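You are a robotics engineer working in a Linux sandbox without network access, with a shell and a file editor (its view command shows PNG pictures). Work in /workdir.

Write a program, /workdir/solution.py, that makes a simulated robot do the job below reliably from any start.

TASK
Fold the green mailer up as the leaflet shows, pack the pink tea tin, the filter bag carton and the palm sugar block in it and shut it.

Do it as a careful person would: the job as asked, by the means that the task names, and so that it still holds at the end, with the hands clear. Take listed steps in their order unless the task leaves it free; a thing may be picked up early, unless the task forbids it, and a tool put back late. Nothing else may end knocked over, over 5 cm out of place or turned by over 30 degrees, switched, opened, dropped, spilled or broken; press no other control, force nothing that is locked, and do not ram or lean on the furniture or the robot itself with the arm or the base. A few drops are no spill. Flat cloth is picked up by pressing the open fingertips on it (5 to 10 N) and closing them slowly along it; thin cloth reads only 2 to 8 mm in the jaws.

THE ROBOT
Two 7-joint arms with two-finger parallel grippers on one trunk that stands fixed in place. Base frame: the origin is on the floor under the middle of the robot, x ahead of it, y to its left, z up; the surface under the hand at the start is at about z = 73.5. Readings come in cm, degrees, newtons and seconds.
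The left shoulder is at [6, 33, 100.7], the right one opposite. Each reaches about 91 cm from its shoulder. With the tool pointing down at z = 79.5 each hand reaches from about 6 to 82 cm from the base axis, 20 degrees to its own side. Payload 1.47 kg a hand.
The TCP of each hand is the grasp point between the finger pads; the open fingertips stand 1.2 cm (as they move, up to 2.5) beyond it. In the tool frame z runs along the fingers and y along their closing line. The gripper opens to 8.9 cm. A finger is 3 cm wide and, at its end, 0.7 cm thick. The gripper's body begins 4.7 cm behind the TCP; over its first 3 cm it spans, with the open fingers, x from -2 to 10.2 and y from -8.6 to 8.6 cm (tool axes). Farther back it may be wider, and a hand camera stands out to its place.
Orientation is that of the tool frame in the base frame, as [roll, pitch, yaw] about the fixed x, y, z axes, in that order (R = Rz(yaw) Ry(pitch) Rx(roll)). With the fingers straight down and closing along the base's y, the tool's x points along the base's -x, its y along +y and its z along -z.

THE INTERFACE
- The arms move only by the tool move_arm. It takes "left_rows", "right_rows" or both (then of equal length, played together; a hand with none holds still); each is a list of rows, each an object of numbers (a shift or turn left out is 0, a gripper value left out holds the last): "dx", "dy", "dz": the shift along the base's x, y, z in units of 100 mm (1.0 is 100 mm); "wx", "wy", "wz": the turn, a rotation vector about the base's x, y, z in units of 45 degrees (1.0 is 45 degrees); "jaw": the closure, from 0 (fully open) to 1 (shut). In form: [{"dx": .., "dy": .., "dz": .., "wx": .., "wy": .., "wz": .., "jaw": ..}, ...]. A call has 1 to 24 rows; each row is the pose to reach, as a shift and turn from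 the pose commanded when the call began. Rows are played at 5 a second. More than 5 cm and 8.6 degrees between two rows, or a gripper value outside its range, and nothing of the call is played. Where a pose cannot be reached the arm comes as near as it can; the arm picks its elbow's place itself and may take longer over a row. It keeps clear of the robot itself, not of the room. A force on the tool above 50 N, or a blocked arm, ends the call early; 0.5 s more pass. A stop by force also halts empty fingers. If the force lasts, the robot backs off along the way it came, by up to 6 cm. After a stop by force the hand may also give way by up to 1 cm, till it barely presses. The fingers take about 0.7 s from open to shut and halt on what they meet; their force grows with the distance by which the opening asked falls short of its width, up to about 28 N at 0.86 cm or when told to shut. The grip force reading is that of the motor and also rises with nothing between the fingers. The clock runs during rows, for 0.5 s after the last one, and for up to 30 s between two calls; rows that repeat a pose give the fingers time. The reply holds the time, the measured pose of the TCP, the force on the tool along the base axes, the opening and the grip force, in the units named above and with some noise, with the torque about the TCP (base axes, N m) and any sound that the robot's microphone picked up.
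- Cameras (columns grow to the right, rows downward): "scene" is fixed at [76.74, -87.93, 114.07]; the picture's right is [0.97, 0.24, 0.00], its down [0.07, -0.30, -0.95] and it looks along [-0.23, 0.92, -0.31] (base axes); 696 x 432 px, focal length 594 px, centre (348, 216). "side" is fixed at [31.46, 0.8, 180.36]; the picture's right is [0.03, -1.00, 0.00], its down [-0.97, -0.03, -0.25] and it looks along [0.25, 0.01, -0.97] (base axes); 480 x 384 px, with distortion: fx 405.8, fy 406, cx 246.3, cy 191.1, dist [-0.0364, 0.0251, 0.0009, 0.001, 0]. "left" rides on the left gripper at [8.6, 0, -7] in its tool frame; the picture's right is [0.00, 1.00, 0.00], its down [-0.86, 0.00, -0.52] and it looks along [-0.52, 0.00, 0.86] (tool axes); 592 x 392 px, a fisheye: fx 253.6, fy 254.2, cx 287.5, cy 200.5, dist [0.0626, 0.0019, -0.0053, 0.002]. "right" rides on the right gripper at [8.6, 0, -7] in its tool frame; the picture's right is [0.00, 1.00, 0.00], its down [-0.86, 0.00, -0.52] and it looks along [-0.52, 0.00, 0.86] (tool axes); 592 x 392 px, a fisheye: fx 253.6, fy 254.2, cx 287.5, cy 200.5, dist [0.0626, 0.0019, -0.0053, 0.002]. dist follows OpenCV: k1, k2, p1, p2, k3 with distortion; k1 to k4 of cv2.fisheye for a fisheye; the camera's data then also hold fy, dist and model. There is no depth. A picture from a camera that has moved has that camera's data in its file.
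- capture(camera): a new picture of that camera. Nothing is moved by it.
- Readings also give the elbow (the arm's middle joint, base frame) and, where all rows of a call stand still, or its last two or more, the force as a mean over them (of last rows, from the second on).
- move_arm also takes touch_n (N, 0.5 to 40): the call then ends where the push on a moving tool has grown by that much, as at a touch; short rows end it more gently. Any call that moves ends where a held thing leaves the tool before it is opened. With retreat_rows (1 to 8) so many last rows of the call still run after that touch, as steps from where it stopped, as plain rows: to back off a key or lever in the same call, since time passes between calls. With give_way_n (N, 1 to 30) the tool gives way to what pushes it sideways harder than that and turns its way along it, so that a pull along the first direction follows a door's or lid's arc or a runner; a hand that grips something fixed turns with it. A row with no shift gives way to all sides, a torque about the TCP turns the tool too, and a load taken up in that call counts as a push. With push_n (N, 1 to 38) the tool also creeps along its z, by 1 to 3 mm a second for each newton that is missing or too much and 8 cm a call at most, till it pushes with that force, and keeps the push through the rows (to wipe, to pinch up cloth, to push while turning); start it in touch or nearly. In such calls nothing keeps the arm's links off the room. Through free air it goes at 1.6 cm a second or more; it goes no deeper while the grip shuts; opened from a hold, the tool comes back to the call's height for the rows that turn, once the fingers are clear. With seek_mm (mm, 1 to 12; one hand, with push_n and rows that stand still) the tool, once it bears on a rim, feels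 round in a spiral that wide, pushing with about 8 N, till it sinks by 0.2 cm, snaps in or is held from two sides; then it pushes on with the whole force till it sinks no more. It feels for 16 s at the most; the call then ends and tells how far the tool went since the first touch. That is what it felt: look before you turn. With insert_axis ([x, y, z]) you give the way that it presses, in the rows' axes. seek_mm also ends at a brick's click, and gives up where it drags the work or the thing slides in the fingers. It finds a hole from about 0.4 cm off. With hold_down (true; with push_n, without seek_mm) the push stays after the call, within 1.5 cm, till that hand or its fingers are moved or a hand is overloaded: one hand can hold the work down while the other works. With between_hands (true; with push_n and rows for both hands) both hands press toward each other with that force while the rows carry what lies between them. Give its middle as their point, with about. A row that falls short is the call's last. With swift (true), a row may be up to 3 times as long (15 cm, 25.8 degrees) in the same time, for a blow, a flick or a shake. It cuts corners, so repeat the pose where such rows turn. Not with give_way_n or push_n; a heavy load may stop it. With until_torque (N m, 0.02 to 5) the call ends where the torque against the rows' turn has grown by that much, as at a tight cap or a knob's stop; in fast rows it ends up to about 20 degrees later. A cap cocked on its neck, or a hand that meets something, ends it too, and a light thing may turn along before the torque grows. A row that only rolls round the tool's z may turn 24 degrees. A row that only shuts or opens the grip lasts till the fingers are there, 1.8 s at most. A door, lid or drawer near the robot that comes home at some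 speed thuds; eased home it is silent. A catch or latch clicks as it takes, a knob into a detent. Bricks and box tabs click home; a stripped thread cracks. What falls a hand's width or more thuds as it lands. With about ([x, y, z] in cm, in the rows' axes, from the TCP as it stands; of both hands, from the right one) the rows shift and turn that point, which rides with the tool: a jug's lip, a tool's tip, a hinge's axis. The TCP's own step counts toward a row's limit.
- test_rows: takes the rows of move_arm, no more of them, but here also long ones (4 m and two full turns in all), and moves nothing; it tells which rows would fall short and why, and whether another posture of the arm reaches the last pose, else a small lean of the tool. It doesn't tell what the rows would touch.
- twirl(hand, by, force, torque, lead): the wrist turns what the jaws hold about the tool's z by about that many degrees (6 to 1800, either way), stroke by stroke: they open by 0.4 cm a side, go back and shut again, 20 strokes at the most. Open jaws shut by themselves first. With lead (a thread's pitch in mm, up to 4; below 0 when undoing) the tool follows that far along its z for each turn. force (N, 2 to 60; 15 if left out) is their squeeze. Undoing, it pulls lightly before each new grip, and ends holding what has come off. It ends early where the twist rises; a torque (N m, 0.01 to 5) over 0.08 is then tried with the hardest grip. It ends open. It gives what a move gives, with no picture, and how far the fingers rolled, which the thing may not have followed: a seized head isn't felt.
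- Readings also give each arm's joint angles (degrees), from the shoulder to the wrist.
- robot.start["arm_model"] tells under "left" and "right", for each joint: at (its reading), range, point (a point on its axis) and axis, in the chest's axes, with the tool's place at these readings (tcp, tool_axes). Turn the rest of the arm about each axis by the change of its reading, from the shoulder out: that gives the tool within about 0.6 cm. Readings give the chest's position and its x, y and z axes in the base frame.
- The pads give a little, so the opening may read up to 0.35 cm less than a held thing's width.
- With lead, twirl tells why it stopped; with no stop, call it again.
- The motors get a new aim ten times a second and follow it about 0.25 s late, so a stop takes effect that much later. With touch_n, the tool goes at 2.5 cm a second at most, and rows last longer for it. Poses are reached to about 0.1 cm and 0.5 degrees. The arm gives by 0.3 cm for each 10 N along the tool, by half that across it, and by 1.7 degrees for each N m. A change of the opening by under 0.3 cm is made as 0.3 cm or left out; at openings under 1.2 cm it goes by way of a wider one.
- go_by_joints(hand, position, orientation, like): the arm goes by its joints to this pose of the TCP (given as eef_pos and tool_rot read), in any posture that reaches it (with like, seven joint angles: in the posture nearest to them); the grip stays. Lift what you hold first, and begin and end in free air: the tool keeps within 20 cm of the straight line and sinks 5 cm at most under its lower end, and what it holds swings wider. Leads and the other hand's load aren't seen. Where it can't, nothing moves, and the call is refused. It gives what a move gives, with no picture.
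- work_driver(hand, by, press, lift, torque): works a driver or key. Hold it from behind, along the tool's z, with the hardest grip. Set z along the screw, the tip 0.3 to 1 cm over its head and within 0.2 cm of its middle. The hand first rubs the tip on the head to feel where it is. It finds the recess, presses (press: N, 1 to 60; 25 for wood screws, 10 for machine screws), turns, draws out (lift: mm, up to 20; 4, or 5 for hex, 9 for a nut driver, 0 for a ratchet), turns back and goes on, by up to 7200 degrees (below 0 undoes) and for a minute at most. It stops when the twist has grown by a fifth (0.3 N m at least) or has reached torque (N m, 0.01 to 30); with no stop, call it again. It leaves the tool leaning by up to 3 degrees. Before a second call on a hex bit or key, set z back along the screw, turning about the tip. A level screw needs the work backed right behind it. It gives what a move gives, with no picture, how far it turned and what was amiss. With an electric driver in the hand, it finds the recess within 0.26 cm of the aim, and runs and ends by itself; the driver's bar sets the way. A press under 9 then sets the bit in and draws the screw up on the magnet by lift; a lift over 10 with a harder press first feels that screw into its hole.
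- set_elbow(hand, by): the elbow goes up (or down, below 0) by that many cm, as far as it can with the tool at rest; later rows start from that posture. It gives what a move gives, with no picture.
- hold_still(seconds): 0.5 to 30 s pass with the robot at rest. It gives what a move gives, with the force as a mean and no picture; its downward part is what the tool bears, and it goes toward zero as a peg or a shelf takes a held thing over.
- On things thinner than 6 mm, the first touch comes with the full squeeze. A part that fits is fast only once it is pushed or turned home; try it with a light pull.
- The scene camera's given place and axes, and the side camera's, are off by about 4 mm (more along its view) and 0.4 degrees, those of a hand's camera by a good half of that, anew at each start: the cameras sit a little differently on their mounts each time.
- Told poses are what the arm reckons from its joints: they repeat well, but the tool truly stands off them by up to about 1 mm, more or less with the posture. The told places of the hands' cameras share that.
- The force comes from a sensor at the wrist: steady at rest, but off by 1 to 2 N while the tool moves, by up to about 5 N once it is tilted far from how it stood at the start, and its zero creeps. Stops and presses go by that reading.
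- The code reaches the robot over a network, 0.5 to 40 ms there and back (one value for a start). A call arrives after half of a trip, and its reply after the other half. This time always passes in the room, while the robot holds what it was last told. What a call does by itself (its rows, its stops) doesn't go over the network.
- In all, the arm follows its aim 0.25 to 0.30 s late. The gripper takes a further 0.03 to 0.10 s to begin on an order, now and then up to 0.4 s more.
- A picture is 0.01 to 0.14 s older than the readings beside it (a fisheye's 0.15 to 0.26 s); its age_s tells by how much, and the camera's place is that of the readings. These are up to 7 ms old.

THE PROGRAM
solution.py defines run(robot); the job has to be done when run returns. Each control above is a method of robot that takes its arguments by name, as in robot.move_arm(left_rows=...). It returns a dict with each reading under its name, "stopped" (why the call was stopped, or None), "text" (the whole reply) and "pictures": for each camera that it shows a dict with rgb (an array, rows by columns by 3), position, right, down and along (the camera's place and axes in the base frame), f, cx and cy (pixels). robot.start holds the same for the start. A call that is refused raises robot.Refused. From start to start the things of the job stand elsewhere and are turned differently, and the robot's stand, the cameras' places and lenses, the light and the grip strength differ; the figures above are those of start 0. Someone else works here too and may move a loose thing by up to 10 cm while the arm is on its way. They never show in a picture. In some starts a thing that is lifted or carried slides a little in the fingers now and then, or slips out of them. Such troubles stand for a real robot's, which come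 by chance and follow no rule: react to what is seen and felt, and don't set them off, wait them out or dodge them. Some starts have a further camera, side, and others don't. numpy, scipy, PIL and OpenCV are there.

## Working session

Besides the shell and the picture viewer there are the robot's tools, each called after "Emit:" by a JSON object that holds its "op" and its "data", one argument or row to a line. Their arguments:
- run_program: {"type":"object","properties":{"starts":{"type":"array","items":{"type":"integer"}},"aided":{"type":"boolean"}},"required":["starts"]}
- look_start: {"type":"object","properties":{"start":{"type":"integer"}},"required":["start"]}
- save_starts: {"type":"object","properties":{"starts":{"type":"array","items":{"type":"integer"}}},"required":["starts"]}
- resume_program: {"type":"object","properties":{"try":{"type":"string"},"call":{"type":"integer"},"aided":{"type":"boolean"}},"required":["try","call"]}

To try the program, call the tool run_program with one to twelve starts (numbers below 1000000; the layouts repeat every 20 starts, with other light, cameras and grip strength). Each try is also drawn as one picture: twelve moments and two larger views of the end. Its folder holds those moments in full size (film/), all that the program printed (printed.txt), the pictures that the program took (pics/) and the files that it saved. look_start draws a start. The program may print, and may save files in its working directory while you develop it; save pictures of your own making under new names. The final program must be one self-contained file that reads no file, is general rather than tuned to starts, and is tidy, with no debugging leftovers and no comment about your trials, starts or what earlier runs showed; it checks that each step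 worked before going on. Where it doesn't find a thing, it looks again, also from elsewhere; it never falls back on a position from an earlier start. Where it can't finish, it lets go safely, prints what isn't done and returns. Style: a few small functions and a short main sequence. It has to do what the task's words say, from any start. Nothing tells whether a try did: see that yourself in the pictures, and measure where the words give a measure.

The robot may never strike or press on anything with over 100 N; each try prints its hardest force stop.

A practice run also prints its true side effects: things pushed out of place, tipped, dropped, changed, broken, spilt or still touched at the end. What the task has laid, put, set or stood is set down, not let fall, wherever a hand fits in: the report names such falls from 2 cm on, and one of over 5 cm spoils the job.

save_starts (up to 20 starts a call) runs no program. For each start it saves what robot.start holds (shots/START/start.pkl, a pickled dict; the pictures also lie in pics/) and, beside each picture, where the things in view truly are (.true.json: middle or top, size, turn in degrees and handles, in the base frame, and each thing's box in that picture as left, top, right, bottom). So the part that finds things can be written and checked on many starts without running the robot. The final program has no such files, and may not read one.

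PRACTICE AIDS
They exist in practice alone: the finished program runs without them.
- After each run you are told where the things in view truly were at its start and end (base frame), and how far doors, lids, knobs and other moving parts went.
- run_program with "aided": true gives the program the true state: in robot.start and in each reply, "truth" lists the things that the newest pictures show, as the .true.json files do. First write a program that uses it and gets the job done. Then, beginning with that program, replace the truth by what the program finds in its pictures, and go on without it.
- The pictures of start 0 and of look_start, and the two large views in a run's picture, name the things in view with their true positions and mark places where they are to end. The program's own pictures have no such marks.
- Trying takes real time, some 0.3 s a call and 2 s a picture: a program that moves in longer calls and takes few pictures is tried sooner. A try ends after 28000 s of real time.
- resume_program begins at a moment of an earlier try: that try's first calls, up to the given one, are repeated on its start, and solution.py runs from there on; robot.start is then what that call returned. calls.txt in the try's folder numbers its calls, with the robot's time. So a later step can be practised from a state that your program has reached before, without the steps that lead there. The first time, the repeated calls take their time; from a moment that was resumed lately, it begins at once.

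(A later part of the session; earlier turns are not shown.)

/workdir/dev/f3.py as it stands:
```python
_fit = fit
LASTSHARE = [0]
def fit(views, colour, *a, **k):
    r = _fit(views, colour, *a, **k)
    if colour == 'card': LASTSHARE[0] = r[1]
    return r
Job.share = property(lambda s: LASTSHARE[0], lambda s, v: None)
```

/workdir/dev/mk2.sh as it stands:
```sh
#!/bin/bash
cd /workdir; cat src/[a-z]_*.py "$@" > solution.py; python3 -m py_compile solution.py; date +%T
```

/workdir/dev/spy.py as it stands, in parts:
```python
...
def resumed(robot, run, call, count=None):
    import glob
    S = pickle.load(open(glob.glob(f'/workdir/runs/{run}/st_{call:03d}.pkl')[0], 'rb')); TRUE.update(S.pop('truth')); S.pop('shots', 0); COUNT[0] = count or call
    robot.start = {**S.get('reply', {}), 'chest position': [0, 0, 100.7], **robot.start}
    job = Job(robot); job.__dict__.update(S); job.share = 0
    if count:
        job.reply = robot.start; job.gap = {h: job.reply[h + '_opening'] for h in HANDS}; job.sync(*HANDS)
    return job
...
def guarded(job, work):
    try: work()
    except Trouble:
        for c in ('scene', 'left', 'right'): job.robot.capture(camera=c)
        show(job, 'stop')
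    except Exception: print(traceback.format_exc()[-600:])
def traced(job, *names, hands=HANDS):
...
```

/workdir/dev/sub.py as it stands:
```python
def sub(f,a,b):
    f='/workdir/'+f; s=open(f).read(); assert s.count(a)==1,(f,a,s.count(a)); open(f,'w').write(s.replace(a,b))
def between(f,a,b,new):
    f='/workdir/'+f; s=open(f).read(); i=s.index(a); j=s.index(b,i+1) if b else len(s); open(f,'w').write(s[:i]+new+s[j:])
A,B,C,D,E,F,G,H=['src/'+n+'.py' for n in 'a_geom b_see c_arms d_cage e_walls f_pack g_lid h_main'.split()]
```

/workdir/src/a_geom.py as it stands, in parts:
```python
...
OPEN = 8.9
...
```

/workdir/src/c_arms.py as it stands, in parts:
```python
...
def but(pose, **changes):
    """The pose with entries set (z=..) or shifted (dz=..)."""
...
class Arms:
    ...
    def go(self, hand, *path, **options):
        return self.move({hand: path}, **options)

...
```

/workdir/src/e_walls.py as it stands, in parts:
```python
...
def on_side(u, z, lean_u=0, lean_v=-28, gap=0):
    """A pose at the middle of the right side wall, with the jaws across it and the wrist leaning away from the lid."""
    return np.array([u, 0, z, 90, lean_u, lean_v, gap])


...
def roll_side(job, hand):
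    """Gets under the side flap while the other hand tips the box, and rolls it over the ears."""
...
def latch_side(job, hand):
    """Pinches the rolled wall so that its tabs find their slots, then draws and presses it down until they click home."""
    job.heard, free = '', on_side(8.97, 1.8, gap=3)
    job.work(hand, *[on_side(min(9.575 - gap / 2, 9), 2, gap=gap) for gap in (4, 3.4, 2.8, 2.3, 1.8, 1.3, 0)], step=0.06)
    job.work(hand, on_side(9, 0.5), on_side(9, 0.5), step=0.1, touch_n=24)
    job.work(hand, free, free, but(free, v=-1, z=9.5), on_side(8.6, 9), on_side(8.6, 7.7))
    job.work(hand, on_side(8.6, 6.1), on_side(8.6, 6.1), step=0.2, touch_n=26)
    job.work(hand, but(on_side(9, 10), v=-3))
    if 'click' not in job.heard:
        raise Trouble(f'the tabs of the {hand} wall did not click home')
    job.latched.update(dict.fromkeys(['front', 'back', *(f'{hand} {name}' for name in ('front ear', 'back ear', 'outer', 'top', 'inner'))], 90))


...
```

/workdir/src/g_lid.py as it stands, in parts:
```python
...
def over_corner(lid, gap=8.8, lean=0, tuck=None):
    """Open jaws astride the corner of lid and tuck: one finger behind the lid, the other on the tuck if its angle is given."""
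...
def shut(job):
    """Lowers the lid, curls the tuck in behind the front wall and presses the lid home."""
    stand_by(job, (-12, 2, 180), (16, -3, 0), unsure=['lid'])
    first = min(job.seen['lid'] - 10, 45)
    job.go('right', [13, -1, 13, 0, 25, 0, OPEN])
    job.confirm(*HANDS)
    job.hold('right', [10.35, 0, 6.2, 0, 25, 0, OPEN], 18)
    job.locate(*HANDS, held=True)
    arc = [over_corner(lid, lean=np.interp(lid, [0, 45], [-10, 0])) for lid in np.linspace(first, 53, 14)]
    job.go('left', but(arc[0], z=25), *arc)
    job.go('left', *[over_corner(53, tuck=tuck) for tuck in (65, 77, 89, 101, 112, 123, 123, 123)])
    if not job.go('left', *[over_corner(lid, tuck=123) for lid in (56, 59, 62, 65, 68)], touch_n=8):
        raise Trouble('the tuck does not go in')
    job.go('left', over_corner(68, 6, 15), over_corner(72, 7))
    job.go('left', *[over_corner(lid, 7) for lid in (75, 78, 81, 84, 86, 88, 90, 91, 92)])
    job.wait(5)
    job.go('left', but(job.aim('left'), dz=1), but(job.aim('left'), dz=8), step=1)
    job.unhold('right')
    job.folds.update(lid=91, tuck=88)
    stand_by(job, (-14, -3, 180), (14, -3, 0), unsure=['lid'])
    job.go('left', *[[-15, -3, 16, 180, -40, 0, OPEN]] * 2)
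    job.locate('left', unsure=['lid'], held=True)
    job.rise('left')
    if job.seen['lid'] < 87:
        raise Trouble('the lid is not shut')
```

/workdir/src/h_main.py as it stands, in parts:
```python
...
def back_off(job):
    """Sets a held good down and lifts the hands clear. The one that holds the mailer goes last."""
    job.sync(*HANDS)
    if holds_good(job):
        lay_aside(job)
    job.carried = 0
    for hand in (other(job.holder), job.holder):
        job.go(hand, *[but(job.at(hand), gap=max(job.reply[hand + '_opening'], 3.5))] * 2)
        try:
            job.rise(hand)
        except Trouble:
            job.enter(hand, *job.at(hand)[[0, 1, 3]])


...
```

```bash
cd /workdir && python3 - <<'E'
exec(open('dev/sub.py').read())
sub(G, """    arc = [over_corner(lid, lean=np.interp(lid, [0, 45], [-10, 0])) for lid in np.linspace(first, 53, 14)]
    job.go('left', but(arc[0], z=25), *arc)
""", """    arc = [over_corner(lid, lean=-10) for lid in np.linspace(first, 53, 14)]
    job.go('left', but(arc[0], z=25), *arc, over_corner(53, 6, -20))
""")
sub(H, "gap=max(job.reply[hand + '_opening'], 3.5))", "gap=min(job.reply[hand + '_opening'] + 3.5, OPEN))")
E
cat > dev/t_r129.py <<'E'
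def run(robot):
    job = resumed(robot, '106_start129', 643)
    traced(job, 'lid', 'tuck', 'left wing', 'right wing')
    def work():
        first = min(-4 - 10, 45)
        arc = [over_corner(lid, lean=-10) for lid in np.linspace(first, 53, 14)]
        job.go('left', but(arc[0], z=25), *arc)
        job.go('left', over_corner(53, 6, -20))
        job.go('left', *[over_corner(53, tuck=tuck) for tuck in (65, 77, 89, 101, 112, 123, 123, 123)])
        for lid in (56, 62, 68):
            job.go('left', over_corner(lid, tuck=123), touch_n=8)
        job.go('left', over_corner(68, 6, 15), over_corner(72, 7))
        for lid in (78, 84, 88, 92):
            job.go('left', over_corner(lid, 7))
    guarded(job, work)
E
dev/mk2.sh dev/spy.py dev/f2.py dev/f3.py dev/t_r129.py; grep -nE "close_side|steady|#1[5-9][0-9]|#2[0-4][0-9]" runs/106_start130/log.txt | cut -c1-150 | head -30
```

```text
00:02:04
29:#151 253s steady [47.6,30.2,-89.9] q0.73 err[0.08,-0.07 0.1] RBE=-20/-27.4
30:#163 288s close_side [47.6,30.2,-90.1] q0.84 err[0.13,-0.05 -0.1]
32:step close_side left True #176
33:#181 331s stand_by [48.2,30.3,-91.2] q0.90 err[-0.10,0.51 -1.2] LT=90/80.6 LI=90/98.6
34:#184 334s confirm [48.1,30.2,-91.0] q0.71 err[0.01,0.40 -1.0] LT=90/80.6 LI=90/98.6
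35:#187 336s steady [48.0,30.0,-90.9] q0.74 err[0.06,-0.02 0.1] LT=90/80.7 LI=90/98.6
36:#197 362s close_side [48.1,30.0,-90.3] q0.81 err[0.07,-0.02 0.7] LT=90/80.7 LI=90/98.5
38:step close_side right True #210
39:#215 406s overview [48.5,30.2,-90.7] q0.94 err[-0.10,0.38 0.3] LT=90/80.8 LI=90/98.4
40:#219 413s confirm [49.1,30.3,-90.9] q0.70 err[-0.17,0.95 0.1] LT=90/80.8 LI=90/98.4
41:#227 432s stand_by [48.3,16.7,-89.5] q0.94 err[0.17,0.35 0.5] LT=90/80.8
42:#230 good palm s 1.72 0.2,-0.2,-0.3,2.0 ([55.3, -20.4, 75.3], 0)
43:#233 good palm s 1.76 -0.0,-0.1,0.4,0.0 ([55.3, -20.4, 75.3], 0)
44:#235 good palm s 1.77 -0.1,-0.1,0.2,0.0 ([55.3, -20.4, 75.3], 0)
45:#242 457s confirm [48.0,16.9,-89.1] q0.91 err[0.02,0.14 0.9] LT=90/80.8
46:#245 460s confirm [47.9,16.8,-89.2] q0.74 err[0.08,-0.02 0.8] LT=90/80.8 LI=90/98.4
94:#375 640s steady [48.4,17.1,-88.8] q0.91 err[-0.03,0.02 1.2] LT=90/80.9 LI=90/98.4
99:#394 672s steady [48.5,17.0,-90.0] q0.87 err[0.06,-0.13 0.0] LT=90/80.9 LI=90/98.4
104:#413 702s steady [48.3,17.0,-89.5] q0.86 err[0.06,-0.17 0.5] LI=90/98.3
```

Emit:
{"op": "resume_program", "data": {
  "try": "106_start129",
  "call": 643,
  "aided": true
}}

```text
start 129: the program ran to its end; ended at 1051 s after 44 calls; force stops 0; side effects: mailer lid is still touched; mailer right side is still touched; mailer right roll is still touched; picture: runs/108_start129/film.png
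truly, at the start (base frame, cm): green mailer middle [58.9, 20.8, 73.6], turned -62.0 degrees; pink tea tin middle [66.2, -11.4, 75.4], turned -179.0 degrees; green mailer inside top [59.2, 21.0, 73.8], turned -62.0 degrees; filter bag carton middle [65.8, -20.3, 75.3], turned 172.0 degrees; palm sugar block middle [65.4, -29.3, 75.3], turned -180.0 degrees; green mailer front wall middle [50.9, 16.5, 73.6], turned to 0.0 degrees (shut 90.0, open 0.0); green mailer left front ear middle [45.5, 26.7, 73.6], turned to -0.0 degrees (shut 90.0, open 0.0); green mailer right front ear middle [56.6, 6.3, 73.6], turned to -0.0 degrees (shut 90.0, open 0.0); green mailer left outer wall middle [52.9, 31.8, 73.6], turned to -0.0 degrees (shut 90.0, open 0.0); green mailer left wall top middle [51.3, 34.8, 73.6], turned to 0.0 degrees (shut 90.0, open 0.0); green mailer right outer wall middle [64.8, 9.8, 73.6], turned to -0.0 degrees (shut 90.0, open 0.0); order board middle [65.8, -20.3, 73.9], turned 177.0 degrees; green mailer left inner wall middle [49.6, 37.8, 73.6], turned to 0.0 degrees (shut 90.0, open 0.0); green mailer right wall top middle [66.5, 6.7, 73.6], turned to 0.0 degrees (shut 90.0, open 0.0); green mailer back wall middle [66.8, 25.1, 73.6], turned to -0.0 degrees (shut 90.0, open 0.0); green mailer left back ear middle [61.2, 35.2, 73.6], turned to 0.0 degrees (shut 90.0, open 0.0)
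truly, at the end (base frame, cm): green mailer middle [51.0, 14.0, 73.6], turned -90.0 degrees; pink tea tin middle [54.0, 13.0, 74.8], turned -89.0 degrees; green mailer inside top [51.4, 14.0, 73.8], turned -90.0 degrees; filter bag carton middle [48.9, 12.6, 74.7], turned -89.0 degrees; palm sugar block middle [51.2, 19.5, 74.7], turned -1.0 degrees; green mailer right wall top middle [51.0, 5.1, 80.0], turned to 85.3 degrees (shut 90.0, open 0.0); green mailer right outer wall middle [51.0, 4.7, 76.8], turned to 90.4 degrees (shut 90.0, open 0.0); green mailer right lid wing middle [51.1, 5.8, 77.4], turned to 89.8 degrees (shut 90.0, open 0.0); green mailer right inner wall middle [51.0, 5.4, 76.9], turned to 94.0 degrees (shut 90.0, open 0.0); green mailer front wall middle [45.1, 14.0, 76.8], turned to 89.4 degrees (shut 90.0, open 0.0); green mailer tuck flap middle [45.4, 14.0, 76.7], turned to 88.2 degrees (shut 90.0, open 0.0); green mailer lid middle [51.1, 14.0, 79.7], turned to 91.3 degrees (shut 90.0, open 0.0); green mailer back wall middle [56.9, 14.0, 76.8], turned to 91.0 degrees (shut 90.0, open 0.0); green mailer left front ear middle [47.8, 23.0, 76.7], turned to 89.5 degrees (shut 90.0, open 0.0); green mailer left lid wing middle [51.2, 22.2, 77.4], turned to 89.7 degrees (shut 90.0, open 0.0); green mailer left wall top middle [51.1, 23.0, 79.9], turned to 92.3 degrees (shut 90.0, open 0.0)
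truly, parts that move: green mailer front wall turns from 90 (shut) to 0 (open) degrees: 0 at the start, 0 to 89.8 on the way, 89.4 at the end; green mailer left front ear turns from 90 (shut) to 0 (open) degrees: -0 at the start, -0 to 89.5 on the way, 89.5 at the end; green mailer right front ear turns from 90 (shut) to 0 (open) degrees: -0 at the start, -0 to 90 on the way, 90 at the end; green mailer left outer wall turns from 90 (shut) to 0 (open) degrees: -0 at the start, -0 to -0 on the way, -0 at the end; green mailer left wall top turns from 90 (shut) to 0 (open) degrees: 0 at the start, 0 to 92.8 on the way, 92.3 at the end; green mailer right outer wall turns from 90 (shut) to 0 (open) degrees: -0 at the start, -0 to 90.4 on the way, 90.4 at the end; green mailer left inner wall turns from 90 (shut) to 0 (open) degrees: 0 at the start, 0 to 86.9 on the way, 86.9 at the end; green mailer right wall top turns from 90 (shut) to 0 (open) degrees: 0 at the start, 0 to 85.3 on the way, 85.3 at the end
```

```bash
cd /workdir && cat runs/108_start129/log.txt | cut -c1-220
```

```text
#647 1037s L1409 L[4.45,-5.03,12.86] F[1,2,0] o8.8 R[10.26,0.04,6.05] F[2,-3,18] o9.0 lid=49.3 tuck=60.6 LW=89.7 RW=89.8
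#651 1038s L1410 L[4.37,-3.33,13.16] F[-0,2,1] o5.7 R[10.26,0.06,6.05] F[2,-3,17] o9.0 lid=49.9 tuck=60.1 LW=89.7 RW=89.8
#655 1041s L1411 L[4.51,-2.55,11.46] F[1,-4,3] o2.9 R[10.25,0.09,6.07] F[1,-2,18] o9.0 lid=57.0 tuck=119.2 LW=89.7 RW=89.8
#659 1042s L1413 L[4.49,-2.71,11.11] F[2,-2,3] o3.0 R[10.25,0.10,6.07] F[1,-2,18] o9.0 lid=56.8 tuck=117.0 LW=89.7 RW=89.8
#663 1044s L1413 L[4.44,-3.09,10.13] F[2,-2,2] o3.0 R[10.24,0.11,6.07] F[1,-2,18] o9.0 lid=62.6 tuck=118.6 LW=89.7 RW=89.8
#667 1045s L1413 L[4.44,-3.44,9.17] F[2,-3,2] o3.0 R[10.24,0.11,6.06] F[1,-2,18] o9.0 lid=68.2 tuck=119.2 LW=89.7 RW=89.8
#671 1047s L1414 L[4.46,-5.52,9.73] F[0,-0,2] o6.7 R[10.24,0.11,6.05] F[1,-2,18] o9.0 lid=69.5 tuck=103.5 LW=89.7 RW=89.8
#675 1048s L1416 L[4.53,-5.67,8.80] F[-0,-0,2] o6.7 R[10.24,0.11,6.05] F[1,-2,18] o9.0 lid=76.1 tuck=100.6 LW=89.7 RW=89.8
#679 1049s L1416 L[4.56,-5.83,7.92] F[0,-0,1] o6.7 R[10.24,0.11,6.04] F[1,-2,18] o9.0 lid=82.6 tuck=96.3 LW=89.7 RW=89.8
#683 1050s L1416 L[4.56,-5.85,7.33] F[2,1,2] o6.7 R[10.24,0.12,6.04] F[1,-2,17] o9.0 lid=87.2 tuck=92.3 LW=89.7 RW=89.8
#687 1051s L1416 L[4.56,-5.86,6.72] F[1,1,2] o6.7 R[10.24,0.11,6.04] F[1,-2,18] o9.0 lid=91.3 tuck=88.2 LW=89.7 RW=89.8
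```

```bash
cd /workdir && cat > dev/t_r130.py <<'E'
def run(robot):
    job = resumed(robot, '106_start130', 163)
    traced(job, 'front', 'back', 'left front ear', 'left back ear', 'left outer', 'left top', 'left inner', hands=['left'])
    def work():
        hand = 'left'
        roll_side(job, hand)
        latch_side(job, hand)
        for u in (8.6, 8.2):
            job.work(hand, on_side(u, 9), on_side(u, 7.7))
            job.work(hand, on_side(u, 6.1), on_side(u, 6.1), step=0.2, touch_n=26)
            job.work(hand, but(on_side(9, 10), v=-3))
    guarded(job, work)
E
dev/mk2.sh dev/spy.py dev/f2.py dev/f3.py dev/t_r130.py
```

```text
00:03:55
```

Emit:
{"op": "resume_program", "data": {
  "try": "106_start130",
  "call": 163,
  "aided": true
}}

```text
start 130: the program ran to its end; ended at 335 s after 69 calls; force stops 0; side effects: mailer front is still touched; picture: runs/109_start130/film.png
truly, at the start (base frame, cm): green mailer middle [44.9, 34.3, 73.6], turned -133.0 degrees; pink tea tin middle [61.7, -3.6, 75.4], turned 163.0 degrees; green mailer inside top [45.2, 34.0, 73.8], turned -133.0 degrees; filter bag carton middle [58.5, -12.0, 75.3], turned 154.0 degrees; palm sugar block middle [55.3, -20.4, 75.3], turned 162.0 degrees; green mailer right outer wall middle [36.4, 25.1, 73.6], turned to -0.0 degrees (shut 90.0, open 0.0); green mailer right back ear middle [43.6, 19.7, 73.6], turned to 0.0 degrees (shut 90.0, open 0.0); green mailer right wall top middle [34.1, 22.5, 73.6], turned to 0.0 degrees (shut 90.0, open 0.0); green mailer right inner wall middle [31.8, 20.0, 73.6], turned to 0.0 degrees (shut 90.0, open 0.0); green mailer back wall middle [51.6, 28.1, 73.6], turned to -0.0 degrees (shut 90.0, open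 0.0); green mailer right front ear middle [30.5, 31.8, 73.6], turned to -0.0 degrees (shut 90.0, open 0.0); green mailer right lid wing middle [51.0, 14.3, 73.6], turned to 0.0 degrees (shut 90.0, open 0.0); order board middle [58.5, -12.0, 73.9], turned 159.0 degrees; green mailer front wall middle [38.3, 40.4, 73.6], turned to 0.0 degrees (shut 90.0, open 0.0); green mailer lid middle [58.1, 22.1, 73.6], turned to -0.0 degrees (shut 90.0, open 0.0); green mailer left back ear middle [59.4, 36.7, 73.6], turned to 0.0 degrees (shut 90.0, open 0.0)
truly, at the end (base frame, cm): green mailer middle [47.8, 30.3, 73.7], turned -90.0 degrees; pink tea tin middle [61.7, -3.6, 75.4], turned 163.0 degrees; green mailer inside top [48.2, 30.3, 73.8], turned -90.0 degrees; filter bag carton middle [58.5, -12.0, 75.3], turned 154.0 degrees; palm sugar block middle [55.3, -20.4, 75.3], turned 162.0 degrees; green mailer front wall middle [41.9, 30.3, 76.8], turned to 90.1 degrees (shut 90.0, open 0.0); green mailer right front ear middle [40.8, 18.9, 76.7], turned to -23.2 degrees (shut 90.0, open 0.0); green mailer left wall top middle [47.8, 39.3, 79.9], turned to 93.8 degrees (shut 90.0, open 0.0); green mailer left front ear middle [44.6, 39.3, 76.7], turned to 89.5 degrees (shut 90.0, open 0.0); green mailer left outer wall middle [47.8, 39.6, 76.8], turned to 89.6 degrees (shut 90.0, open 0.0); green mailer left inner wall middle [47.8, 38.9, 76.8], turned to 85.5 degrees (shut 90.0, open 0.0); green mailer left lid wing middle [53.9, 40.8, 85.8], turned to 1.3 degrees (shut 90.0, open 0.0); green mailer right outer wall middle [47.8, 17.8, 73.7], turned to 0.5 degrees (shut 90.0, open 0.0); green mailer left back ear middle [51.2, 39.3, 76.7], turned to 89.5 degrees (shut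 90.0, open 0.0); green mailer back wall middle [53.8, 30.2, 76.8], turned to 88.8 degrees (shut 90.0, open 0.0); green mailer right wall top middle [47.8, 14.3, 73.7], turned to 0.1 degrees (shut 90.0, open 0.0)
truly, parts that move: green mailer right outer wall turns from 90 (shut) to 0 (open) degrees: -0 at the start, -0 to 6.6 on the way, 0.5 at the end; green mailer right back ear turns from 90 (shut) to 0 (open) degrees: 0 at the start, -52.4 to 0.3 on the way, -26.4 at the end; green mailer right wall top turns from 90 (shut) to 0 (open) degrees: 0 at the start, -0.1 to 0.1 on the way, 0.1 at the end; green mailer right inner wall turns from 90 (shut) to 0 (open) degrees: 0 at the start, 0 to 0.1 on the way, -0 at the end; green mailer back wall turns from 90 (shut) to 0 (open) degrees: -0 at the start, -0.1 to 154.3 on the way, 88.8 at the end; green mailer right front ear turns from 90 (shut) to 0 (open) degrees: -0 at the start, -48 to 0.2 on the way, -23.2 at the end; green mailer right lid wing turns from 90 (shut) to 0 (open) degrees: 0 at the start, 0 to 0.2 on the way, 0.2 at the end; green mailer front wall turns from 90 (shut) to 0 (open) degrees: 0 at the start, 0 to 152 on the way, 90.1 at the end
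```

```bash
cd /workdir && cat runs/109_start130/log.txt | cut -c1-220
```

```text
#167 290s L1408 L[-24.90,-0.02,1.27] F[0,-1,-0] o0.0 front=89.9 back=89.9 LFE=90.6 LO=0.1 LT=-0.3 LI=0.3
#171 292s L875 L[-21.73,-0.05,1.32] F[-1,-1,0] o0.0 front=90.0 back=89.8 LFE=90.6 LO=2.6 LT=1.6 LI=1.5
#175 293s L1408 L[-21.06,-0.03,2.63] F[-1,-0,-1] o0.0 front=90.1 back=89.6 LFE=90.6 LBE=90.2 LO=16.3 LT=9.5 LI=8.6
#179 297s L454 L[-4.84,-0.04,8.32] F[-1,-0,2] o0.0 front=89.9 back=89.2 LFE=90.6 LBE=90.2 LO=90.4 LT=68.4 LI=10.6
#183 300s L454 L[-8.00,-0.03,6.98] F[0,-1,1] o7.0 front=89.9 back=88.9 LFE=90.6 LBE=90.2 LO=86.0 LT=89.1 LI=9.7
#187 302s L454 L[-7.41,-0.05,1.77] F[0,-1,1] o4.5 front=90.0 back=88.8 LFE=90.1 LBE=90.0 LO=90.3 LT=99.3 LI=45.9
#192 316s L454 L[-9.06,-0.09,2.09] F[-2,-1,2] o0.9 front=90.2 back=88.8 LFE=89.6 LBE=89.6 LO=90.0 LT=69.9 LI=110.2
   ! 193 move_arm heard: click, click
#196 320s L454 L[-9.06,0.02,1.76] F[-1,-1,-0] o0.9 front=90.0 back=88.8 LFE=89.6 LBE=89.6 LO=90.0 LT=80.5 LI=99.9
#200 322s L454 L[-8.48,0.02,7.81] F[0,-1,0] o0.0 front=90.0 back=88.8 LFE=89.5 LBE=89.5 LO=89.6 LT=80.6 LI=98.7
#204 324s L454 L[-8.41,0.00,7.12] F[2,-3,6] o0.0 front=90.0 back=88.8 LFE=89.5 LBE=89.5 LO=89.6 LT=94.9 LI=85.5
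#208 326s L454 L[-9.04,-2.98,9.88] F[0,-1,-0] o0.0 front=90.0 back=88.8 LFE=89.5 LBE=89.5 LO=89.6 LT=93.7 LI=85.7
#212 327s L454 L[-8.65,0.07,7.55] F[0,-1,0] o0.0 front=90.1 back=88.8 LFE=89.5 LBE=89.5 LO=89.6 LT=93.7 LI=85.7
#216 329s L454 L[-8.72,0.02,7.21] F[1,-3,5] o0.0 front=90.0 back=88.8 LFE=89.5 LBE=89.5 LO=89.6 LT=94.9 LI=85.5
#220 330s L454 L[-8.90,-2.99,9.90] F[1,-1,0] o0.0 front=90.0 back=88.8 LFE=89.5 LBE=89.5 LO=89.6 LT=94.9 LI=85.5
#224 331s L454 L[-8.16,0.10,7.60] F[0,-1,0] o0.0 front=90.0 back=88.8 LFE=89.5 LBE=89.5 LO=89.6 LT=94.9 LI=85.5
#228 334s L454 L[-8.06,0.02,6.04] F[2,-1,2] o0.0 front=90.0 back=88.8 LFE=89.5 LBE=89.5 LO=89.6 LT=94.9 LI=85.5
#232 335s L454 L[-9.00,-3.00,9.88] F[0,-0,0] o0.0 front=90.1 back=88.8 LFE=89.5 LBE=89.5 LO=89.6 LT=93.8 LI=85.5
```

```bash
cd /workdir && python3 - <<'E'
exec(open('dev/sub.py').read())
sub(E, "on_side(8.6, 9), on_side(8.6, 7.7))", "on_side(8.9, 9), on_side(8.9, 7.7))")
sub(E, "on_side(8.6, 6.1), on_side(8.6, 6.1)", "on_side(8.9, 6.1), on_side(8.9, 6.1)")
E
cat > dev/t_r130.py <<'E'
def run(robot):
    job = resumed(robot, '106_start130', 163, count=200)
    traced(job, 'left outer', 'left top', 'left inner', hands=['left'])
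    def work():
        hand = 'left'
        for u in (9.5, 9.2, 8.9):
            job.work(hand, on_side(u, 9), on_side(u, 7.7))
            job.work(hand, on_side(u, 6.1), on_side(u, 6.1), step=0.2, touch_n=26)
            job.work(hand, but(on_side(9, 10), v=-3))
    guarded(job, work)
E
dev/mk2.sh dev/spy.py dev/f2.py dev/f3.py dev/t_r130.py; sed -n 195,202p runs/109_start130/calls.txt
```

```text
00:11:24
195 319.6 s capture
196 319.6 s capture
197 322.1 s move_arm
198 322.1 s capture
199 322.1 s capture
200 322.2 s capture
201 324.5 s move_arm
202 324.5 s capture
```

Emit:
{"op": "resume_program", "data": {
  "try": "109_start130",
  "call": 200,
  "aided": true
}}

```text
start 130: the program ran to its end; ended at 335 s after 36 calls; force stops 0; side effects: mailer front is still touched; picture: runs/110_start130/film.png
truly, at the start (base frame, cm): green mailer middle [44.9, 34.3, 73.6], turned -133.0 degrees; pink tea tin middle [61.7, -3.6, 75.4], turned 163.0 degrees; green mailer inside top [45.2, 34.0, 73.8], turned -133.0 degrees; filter bag carton middle [58.5, -12.0, 75.3], turned 154.0 degrees; palm sugar block middle [55.3, -20.4, 75.3], turned 162.0 degrees; green mailer right outer wall middle [36.4, 25.1, 73.6], turned to -0.0 degrees (shut 90.0, open 0.0); green mailer right back ear middle [43.6, 19.7, 73.6], turned to 0.0 degrees (shut 90.0, open 0.0); green mailer right wall top middle [34.1, 22.5, 73.6], turned to 0.0 degrees (shut 90.0, open 0.0); green mailer right inner wall middle [31.8, 20.0, 73.6], turned to 0.0 degrees (shut 90.0, open 0.0); green mailer back wall middle [51.6, 28.1, 73.6], turned to -0.0 degrees (shut 90.0, open 0.0); green mailer right front ear middle [30.5, 31.8, 73.6], turned to -0.0 degrees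 (shut 90.0, open 0.0); green mailer right lid wing middle [51.0, 14.3, 73.6], turned to 0.0 degrees (shut 90.0, open 0.0); order board middle [58.5, -12.0, 73.9], turned 159.0 degrees; green mailer front wall middle [38.3, 40.4, 73.6], turned to 0.0 degrees (shut 90.0, open 0.0); green mailer lid middle [58.1, 22.1, 73.6], turned to -0.0 degrees (shut 90.0, open 0.0); green mailer left back ear middle [59.4, 36.7, 73.6], turned to 0.0 degrees (shut 90.0, open 0.0)
truly, at the end (base frame, cm): green mailer middle [47.9, 30.3, 73.7], turned -90.0 degrees; pink tea tin middle [61.7, -3.6, 75.4], turned 163.0 degrees; green mailer inside top [48.3, 30.3, 73.8], turned -90.0 degrees; filter bag carton middle [58.5, -12.0, 75.3], turned 154.0 degrees; palm sugar block middle [55.3, -20.4, 75.3], turned 162.0 degrees; green mailer front wall middle [42.0, 30.3, 76.8], turned to 90.1 degrees (shut 90.0, open 0.0); green mailer right front ear middle [40.9, 18.9, 76.7], turned to -23.2 degrees (shut 90.0, open 0.0); green mailer left wall top middle [47.9, 39.3, 79.9], turned to 92.1 degrees (shut 90.0, open 0.0); green mailer left front ear middle [44.6, 39.3, 76.7], turned to 89.5 degrees (shut 90.0, open 0.0); green mailer left inner wall middle [47.9, 39.0, 76.8], turned to 87.3 degrees (shut 90.0, open 0.0); green mailer left outer wall middle [47.9, 39.7, 76.8], turned to 89.6 degrees (shut 90.0, open 0.0); green mailer left lid wing middle [53.9, 40.8, 85.8], turned to 1.3 degrees (shut 90.0, open 0.0); green mailer right outer wall middle [47.9, 17.8, 73.7], turned to 0.5 degrees (shut 90.0, open 0.0); green mailer left back ear middle [51.2, 39.3, 76.7], turned to 89.5 degrees (shut 90.0, open 0.0); green mailer back wall middle [53.9, 30.3, 76.8], turned to 88.8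 degrees (shut 90.0, open 0.0); green mailer right wall top middle [47.9, 14.3, 73.8], turned to 0.1 degrees (shut 90.0, open 0.0)
truly, parts that move: green mailer right outer wall turns from 90 (shut) to 0 (open) degrees: -0 at the start, -0 to 6.6 on the way, 0.5 at the end; green mailer right back ear turns from 90 (shut) to 0 (open) degrees: 0 at the start, -26.4 to 0 on the way, -26.4 at the end; green mailer right wall top turns from 90 (shut) to 0 (open) degrees: 0 at the start, 0 to 0.1 on the way, 0.1 at the end; green mailer right inner wall turns from 90 (shut) to 0 (open) degrees: 0 at the start, 0 to 0 on the way, 0 at the end; green mailer back wall turns from 90 (shut) to 0 (open) degrees: -0 at the start, -0 to 90.8 on the way, 88.8 at the end; green mailer right front ear turns from 90 (shut) to 0 (open) degrees: -0 at the start, -23.3 to -0 on the way, -23.2 at the end; green mailer right lid wing turns from 90 (shut) to 0 (open) degrees: 0 at the start, 0 to 0.2 on the way, 0.2 at the end; green mailer front wall turns from 90 (shut) to 0 (open) degrees: 0 at the start, 0 to 90.2 on the way, 90.1 at the end
```

```bash
cd /workdir && cat runs/110_start130/log.txt | cut -c1-220
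```

```text
#204 323s L454 L[-9.51,0.01,7.71] F[1,-1,-0] o0.0 LO=89.6 LT=80.6 LI=98.7
#208 325s L454 L[-9.49,-0.06,7.28] F[1,-1,3] o0.0 LO=89.6 LT=80.6 LI=98.7
#212 326s L454 L[-9.04,-3.00,9.93] F[0,-1,-0] o0.0 LO=89.6 LT=80.6 LI=98.7
#216 328s L454 L[-9.20,0.03,7.60] F[0,-1,0] o0.0 LO=89.6 LT=80.6 LI=98.7
#220 330s L454 L[-9.11,0.08,7.32] F[2,-1,3] o0.0 LO=89.5 LT=88.0 LI=91.4
#224 331s L454 L[-9.09,-3.06,9.94] F[0,-1,-0] o0.0 LO=89.6 LT=88.0 LI=91.4
#228 332s L454 L[-9.02,-0.02,7.60] F[1,-1,0] o0.0 LO=89.6 LT=88.0 LI=91.4
#232 334s L454 L[-9.01,-0.04,7.25] F[0,-1,2] o0.0 LO=89.6 LT=92.1 LI=87.3
#236 335s L454 L[-8.99,-3.05,9.91] F[0,-1,-0] o0.0 LO=89.6 LT=92.1 LI=87.3
```

```bash
cd /workdir && sed -i 's/on_side(8\.9, /on_side(8.8, /g' src/e_walls.py && grep -n "8\.8" src/e_walls.py | cut -c1-150; cat src/b_see.py; dev/mk2.sh; rm -rf /tmp/src_111; cp -r src /tmp/src_111; python3 -m pyflakes solution.py 2>&1 | head
```

```text
232:    job.work(hand, free, free, but(free, v=-1, z=9.5), on_side(8.8, 9), on_side(8.8, 7.7))
233:    job.work(hand, on_side(8.8, 6.1), on_side(8.8, 6.1), step=0.2, touch_n=26)
# ---------------------------------------------------------------- seeing

def table_colour(picture):
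    """The colour in which a camera shows the grey table."""
    rgb = cv2.GaussianBlur(picture['rgb'].astype(np.float32), (0, 0), 0.8) + 4
    tint = np.log(rgb[..., 1:2] / rgb[..., ::2])
    dull = (np.abs(tint - 0.05).max(-1) < 0.2) & (rgb[..., 1] > 50)
    return np.median(rgb[dull & (np.abs(tint - np.median(tint[dull], 0)).max(-1) < 0.06)], 0)


class View:
    """A hand camera's picture, as maps of how well each pixel fits a colour."""

    def __init__(self, hand, picture, table, fingers):
        self.hand = hand
        self.eye = np.array(picture['position'], float)
        self.axes = np.array([picture['right'], picture['down'], picture['along']], float)
        self.focal, self.centre = np.array([picture['f'], picture['fy']]), np.array([picture['cx'], picture['cy']])
        self.lens = np.r_[picture['dist'][::-1], 1]
        red, green, blue = np.moveaxis((cv2.GaussianBlur(picture['rgb'].astype(np.float32), (0, 0), 0.8) + 4) / table, -1, 0)
        over_red, over_blue = np.log(green / red), np.log(green / blue)
        rows, columns = (np.indices(red.shape) - self.centre[::-1, None, None]) / self.focal[0]
        hidden = (rows > 0.6) | (np.hypot(rows, columns) > 1.12)
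        hidden |= filled([cv2.convexHull(self.pixels(finger, np.zeros(6)).astype(np.float32)) for finger in fingers], red.shape) > 0
        self.green = np.where(hidden, np.nan, np.minimum(over_red / 0.37, over_blue / 0.24).clip(0, 1))
        cut_edge = cv2.morphologyEx((over_blue / 0.24).clip(0, 1) * (green > 0.15), cv2.MORPH_TOPHAT, np.ones((11, 11)))
        self.card = np.maximum(self.green, np.minimum(cut_edge, cv2.dilate(np.nan_to_num(self.green), np.ones((11, 11)))))
        self.card = np.where(hidden, np.nan, cv2.morphologyEx(np.nan_to_num(self.card), cv2.MORPH_CLOSE, np.ones((3, 3))))
        self.cover = np.nan_to_num(self.green - 0.45)
        tint = np.maximum(np.maximum(over_blue, 0) + np.maximum(-over_red, 0), over_red - 0.2)
        self.white = np.where(hidden, np.nan, (0.5 * np.log(np.minimum(green, blue)) - 2 * tint).clip(-2, 1))
        self.bright = np.where(hidden, np.nan, np.log(green).clip(-2, 2))
        self.pink = np.minimum(-over_red / 0.6, -over_blue / 0.25).clip(0, 1)
        self.wood = np.minimum(-over_red / 0.2, (over_blue + 0.3 * over_red) / 0.15).clip(0, 1)
        self.grey = np.minimum((green - 0.2) / 0.3, (0.25 - np.hypot(over_red, over_blue)) / 0.2).clip(0, 1)

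    def pixels(self, points, mount):
        """Where points appear; mount is the shift and turn by which the camera sits off its told place."""
        ray = (points - self.eye) @ self.axes.T - mount[:3]
        ray = ray + np.cross(np.radians(mount[3:]), ray)
        aside = np.hypot(ray[..., 0], ray[..., 1]) + 1e-9
        angle = np.minimum(np.arctan2(aside, ray[..., 2]), 1.5)
        return self.centre + self.focal * ray[..., :2] * (angle * np.polyval(self.lens, angle ** 2) / aside)[..., None]


def sample(image, pixels, outside=0.0):
    return cv2.remap(image, pixels.astype(np.float32), None, cv2.INTER_LINEAR, borderValue=outside)


def filled(outlines, shape, fine=1):
    """The share of each pixel that lies within any of the outlines."""
    mask = np.zeros(np.multiply(shape, fine), np.uint8)
    for outline in outlines:
        cv2.fillPoly(mask, [np.round(((outline + 0.5) * fine - 0.5) * 16).astype(np.int32)], 255, shift=4)
    return cv2.resize(mask, shape[::-1], interpolation=cv2.INTER_AREA) / np.float32(255)


def plan_grid(centre, reach, cell, z):
    steps = np.arange(-reach, reach + cell / 2, cell)
    return np.dstack([*np.meshgrid(centre[0] + steps, centre[1] + steps), np.full((len(steps),) * 2, z)])


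def rough_frame(views, state, reach, yaws):
    """The frame within reach of the given one in which the mailer covers the most green."""
    frame, cell, half, found = state['frame'], 0.5, 50, []
    plans = [sample(view.cover, view.pixels(plan_grid(frame, half + reach, cell, frame[3]), state[view.hand]))
             for view in views]
    for yaw in frame[2] + np.array(yaws):
        score = 0
        for view, plan in zip(views, plans):
            shadows = [view.eye[:2] + (face - view.eye)[:, :2] * (view.eye[2] - frame[3]) / np.maximum(view.eye[2] - face[:, 2:], 1)
                       for face in mailer({**state, 'frame': [*frame[:2], yaw, frame[3]]}, view.eye)]
            score = score + cv2.matchTemplate(plan, filled([(s - frame[:2] + half) / cell for s in shadows], (201, 201)), cv2.TM_CCORR)
        _, best, _, at = cv2.minMaxLoc(score)
        found.append((best, *(frame[:2] + np.array(at) * cell - reach), yaw, frame[3]))
    return np.array(max(found)[1:])


def coverage(views, state):
    """How well the mailer's silhouette covers the green and spares the rest."""
    return sum((view.cover * filled([view.pixels(face, state[view.hand]) for face in mailer(state, view.eye)], view.cover.shape)).sum()
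               for view in views)


def outline_edges(image, outlines, reach):
    """For the visible points of the silhouette: their index, outward normal, weight, and how far out the colour ends (or nan)."""
    pixels, normal = np.vstack(outlines), np.vstack([outward(outline) for outline in outlines])
    spacing = np.linalg.norm(normal, axis=1) + 1e-9
    normal = normal / spacing[:, None]
    across = sample(filled(outlines, image.shape, 4) + 0 * image, pixels[:, None] + normal[:, None] * np.arange(-2.5, 3)[:, None], np.nan)
    drawn = across.sum(1) - 3
    index = np.flatnonzero((across[:, 0] - across[:, -1] > 0.9) & (drawn < 1))
    steps = np.arange(-reach - 2, reach + 2.1, 0.25)
    profile = sample(image, pixels[:, None] + normal[:, None] * steps[:, None], np.nan)[index]
    drop = np.nan_to_num(np.minimum(profile[:, :-16], profile[:, 4:-12]) - np.maximum(profile[:, 12:-4], profile[:, 16:]))
    slope = np.nan_to_num(profile[:, 5:-11] - profile[:, 11:-5]) * (drop > 0.25) * (1 - 0.3 * np.abs(steps[8:-8]) / reach)
    offset = np.where(slope.max(1) > 0.15, steps[8:-8][slope.argmax(1)] - drawn[index], np.nan)
    return index, normal[index], np.minimum(spacing[index] / 5, 1), offset


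def fit(views, colour, shape, state, spread, reaches=(14, 10, 7, 5, 3, 3, 3)):
    """Refines those entries of the state (frame, folds, camera mounts) whose spread is given, so that the shape meets the edges of the colour.

    Returns the new state and the share of the silhouette at which an edge is seen.
    """
    cuts = np.cumsum([np.size(s) for s in spread.values()])

    def changed(x):
        return {**state, **{key: state.get(key, 0) + (part * s).reshape(np.shape(s))
                            for (key, s), part in zip(spread.items(), np.split(x, cuts))}}

    def outlines(view, now):
        faces = shape(now, view.eye)
        return np.split(view.pixels(np.vstack(faces), now[view.hand]), np.cumsum([len(f) for f in faces])[:-1])

    x, unit = np.zeros(cuts[-1]), np.eye(cuts[-1])
    for reach in reaches:
        matrix, pull, hits, total = unit.copy(), -x, 0, 5
        for view in views:
            drawn = outlines(view, changed(x))
            index, normal, weight, offset = outline_edges(getattr(view, colour), drawn, reach)
            slopes = np.array([((np.vstack(outlines(view, changed(x + 0.01 * e))) - np.vstack(drawn))[index] * normal).sum(1) / 0.01 for e in unit])
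            weighted = slopes * np.nan_to_num(0.3 * weight / (1 + (3 * offset / reach) ** 2))
            matrix, pull = matrix + weighted @ slopes.T, pull + weighted @ np.nan_to_num(offset)
            hits, total = hits + weight @ (np.abs(offset) < 2.5), total + weight.sum()
        x = x + np.linalg.solve(matrix, pull)
    return changed(x), hits / total


def blobs(mask, grid, least):
    """The patches of at least that area in a plan, as (area, corners of the convex hull), largest first."""
    contours, _ = cv2.findContours(mask.astype(np.uint8), cv2.RETR_LIST, cv2.CHAIN_APPROX_SIMPLE)
    hulls = [grid[hull[:, 0, 1], hull[:, 0, 0], :2].astype(np.float32) for hull in map(cv2.convexHull, contours)]
    return sorted([(cv2.contourArea(hull), hull) for hull in hulls if cv2.contourArea(hull) >= least], key=lambda blob: -blob[0])


def map_table(views, state):
    """The x of the table's near edge and of the leaflet, the y at which the board ends, the board's middle and a free spot near it."""
    frame = state['frame']
    grid = plan_grid((60, 5), 55, 0.5, frame[3])
    x, y = grid[..., 0], grid[..., 1]
    plans = {name: np.max([cv2.blur(np.nan_to_num(sample(getattr(view, name), view.pixels(grid, state[view.hand]))), (3, 3)) for view in views], 0) > 0.6
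             for name in ('grey', 'green', 'wood')}
    bare = ((plans['grey'] | plans['green'] | plans['wood'])[np.abs(y[:, 0] - 10) < 35].mean(0) < 0.6) & (x[0] < frame[0])
    near = x[0, bare].max(initial=15)
    blank = filled([(face[:, :2] - grid[0, 0, :2]) / 0.5 for face in mailer(state, views[0].eye)], x.shape)
    pictures = blobs(plans['green'] & (cv2.dilate(blank, np.ones((9, 9))) == 0) & (x > frame[0]) & (y > -15), grid, 8)
    boards = blobs(plans['wood'] & (x > near) & (np.abs(y) < 45), grid, 80)
    if boards:
        far, board = min([hull[:, 0].min() - 3 for _, hull in pictures], default=110), boards[0][1]
        free = (plans['grey'] | plans['green']) & (filled([(board - grid[0, 0, :2]) / 0.5], x.shape) == 0) & (x > near) & (x < far) & (y < 0) & (y > -49)
        merit = cv2.distanceTransform(np.uint8(free), cv2.DIST_L2, 5).clip(0, 18) - 0.2 * np.hypot(x - 50, y + 20) - 20 * (x > 65)
        return dict(near=near, far=far, board=board[:, 1].max(), middle=np.array(cv2.minAreaRect(board)[0]), spare=grid[merit == merit.max()][0, :2])


def match_good(view, mounts, good, colour, around, reach):
    """How well a good is matched by one of its colours, within reach of a frame and at that frame's height; and where."""
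    (*sides, depth), height, cell, found = good['looks'][colour], good['size'][2], 0.2, []
    pixels = view.pixels(plan_grid(around, reach + 5, cell, around[3] + height), mounts[view.hand])
    plan, pink = np.nan_to_num(sample(getattr(view, colour), pixels)), sample(view.pink, pixels)
    for yaw in range(0, 180, 6):
        outside = (np.abs(turned(plan_grid((0, 0), 5, cell, 0), -yaw)) - np.divide(sides, 2)).max(-1)
        inside, rim, band = (np.float32(zone / zone.sum()) for zone in (outside < 0, np.abs(outside - 0.25) < 0.25, np.abs(outside) < 0.6))
        mean, square = (cv2.matchTemplate(image, (inside + rim) / 2, cv2.TM_CCORR) for image in (plan, plan ** 2))
        score = cv2.matchTemplate(plan, (inside - rim) / 2, cv2.TM_CCORR) / np.sqrt(square - mean ** 2 + 0.01)
        edged_pink = (6 * cv2.matchTemplate(pink, band, cv2.TM_CCORR) - 1).clip(0, 1)
        _, best, _, at = cv2.minMaxLoc(score - np.abs(edged_pink - ('pink' in good['looks'])) / 2)
        found.append((best, *(around[:2] + np.array(at) * cell - reach), yaw, around[3]))
    outline = dense(np.array([(1, 1), (-1, 1), (-1, -1), (1, -1)]) * sides / 2, 0.3)
    faces = [np.c_[outline, np.full(len(outline), z)] for z in {height, height - depth}]
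    now, share = fit([view], colour, lambda now, eye: [placed(face, now['frame']) for face in faces],
                     {**mounts, 'frame': np.array(max(found)[1:])}, {'frame': np.array([1, 1, 10, 0.3])}, reaches=(6, 4, 3, 3))
    return max(found)[0] + share, np.r_[now['frame'][:3], around[3]]


def find_good(view, mounts, good, around, reach, heights=(0, BOARD, BOARD + 2), least=1.42):
    """The frame of a good that lies within reach of a point, at one of the heights over the table, or None."""
    for colour in good['looks']:
        score, frame = max((match_good(view, mounts, good, colour, np.r_[around[:2], 0, TABLE + z], reach) for z in heights), key=lambda match: match[0])
        if score > least:
            return frame
00:14:53
python3.13: No module named pyflakes
```

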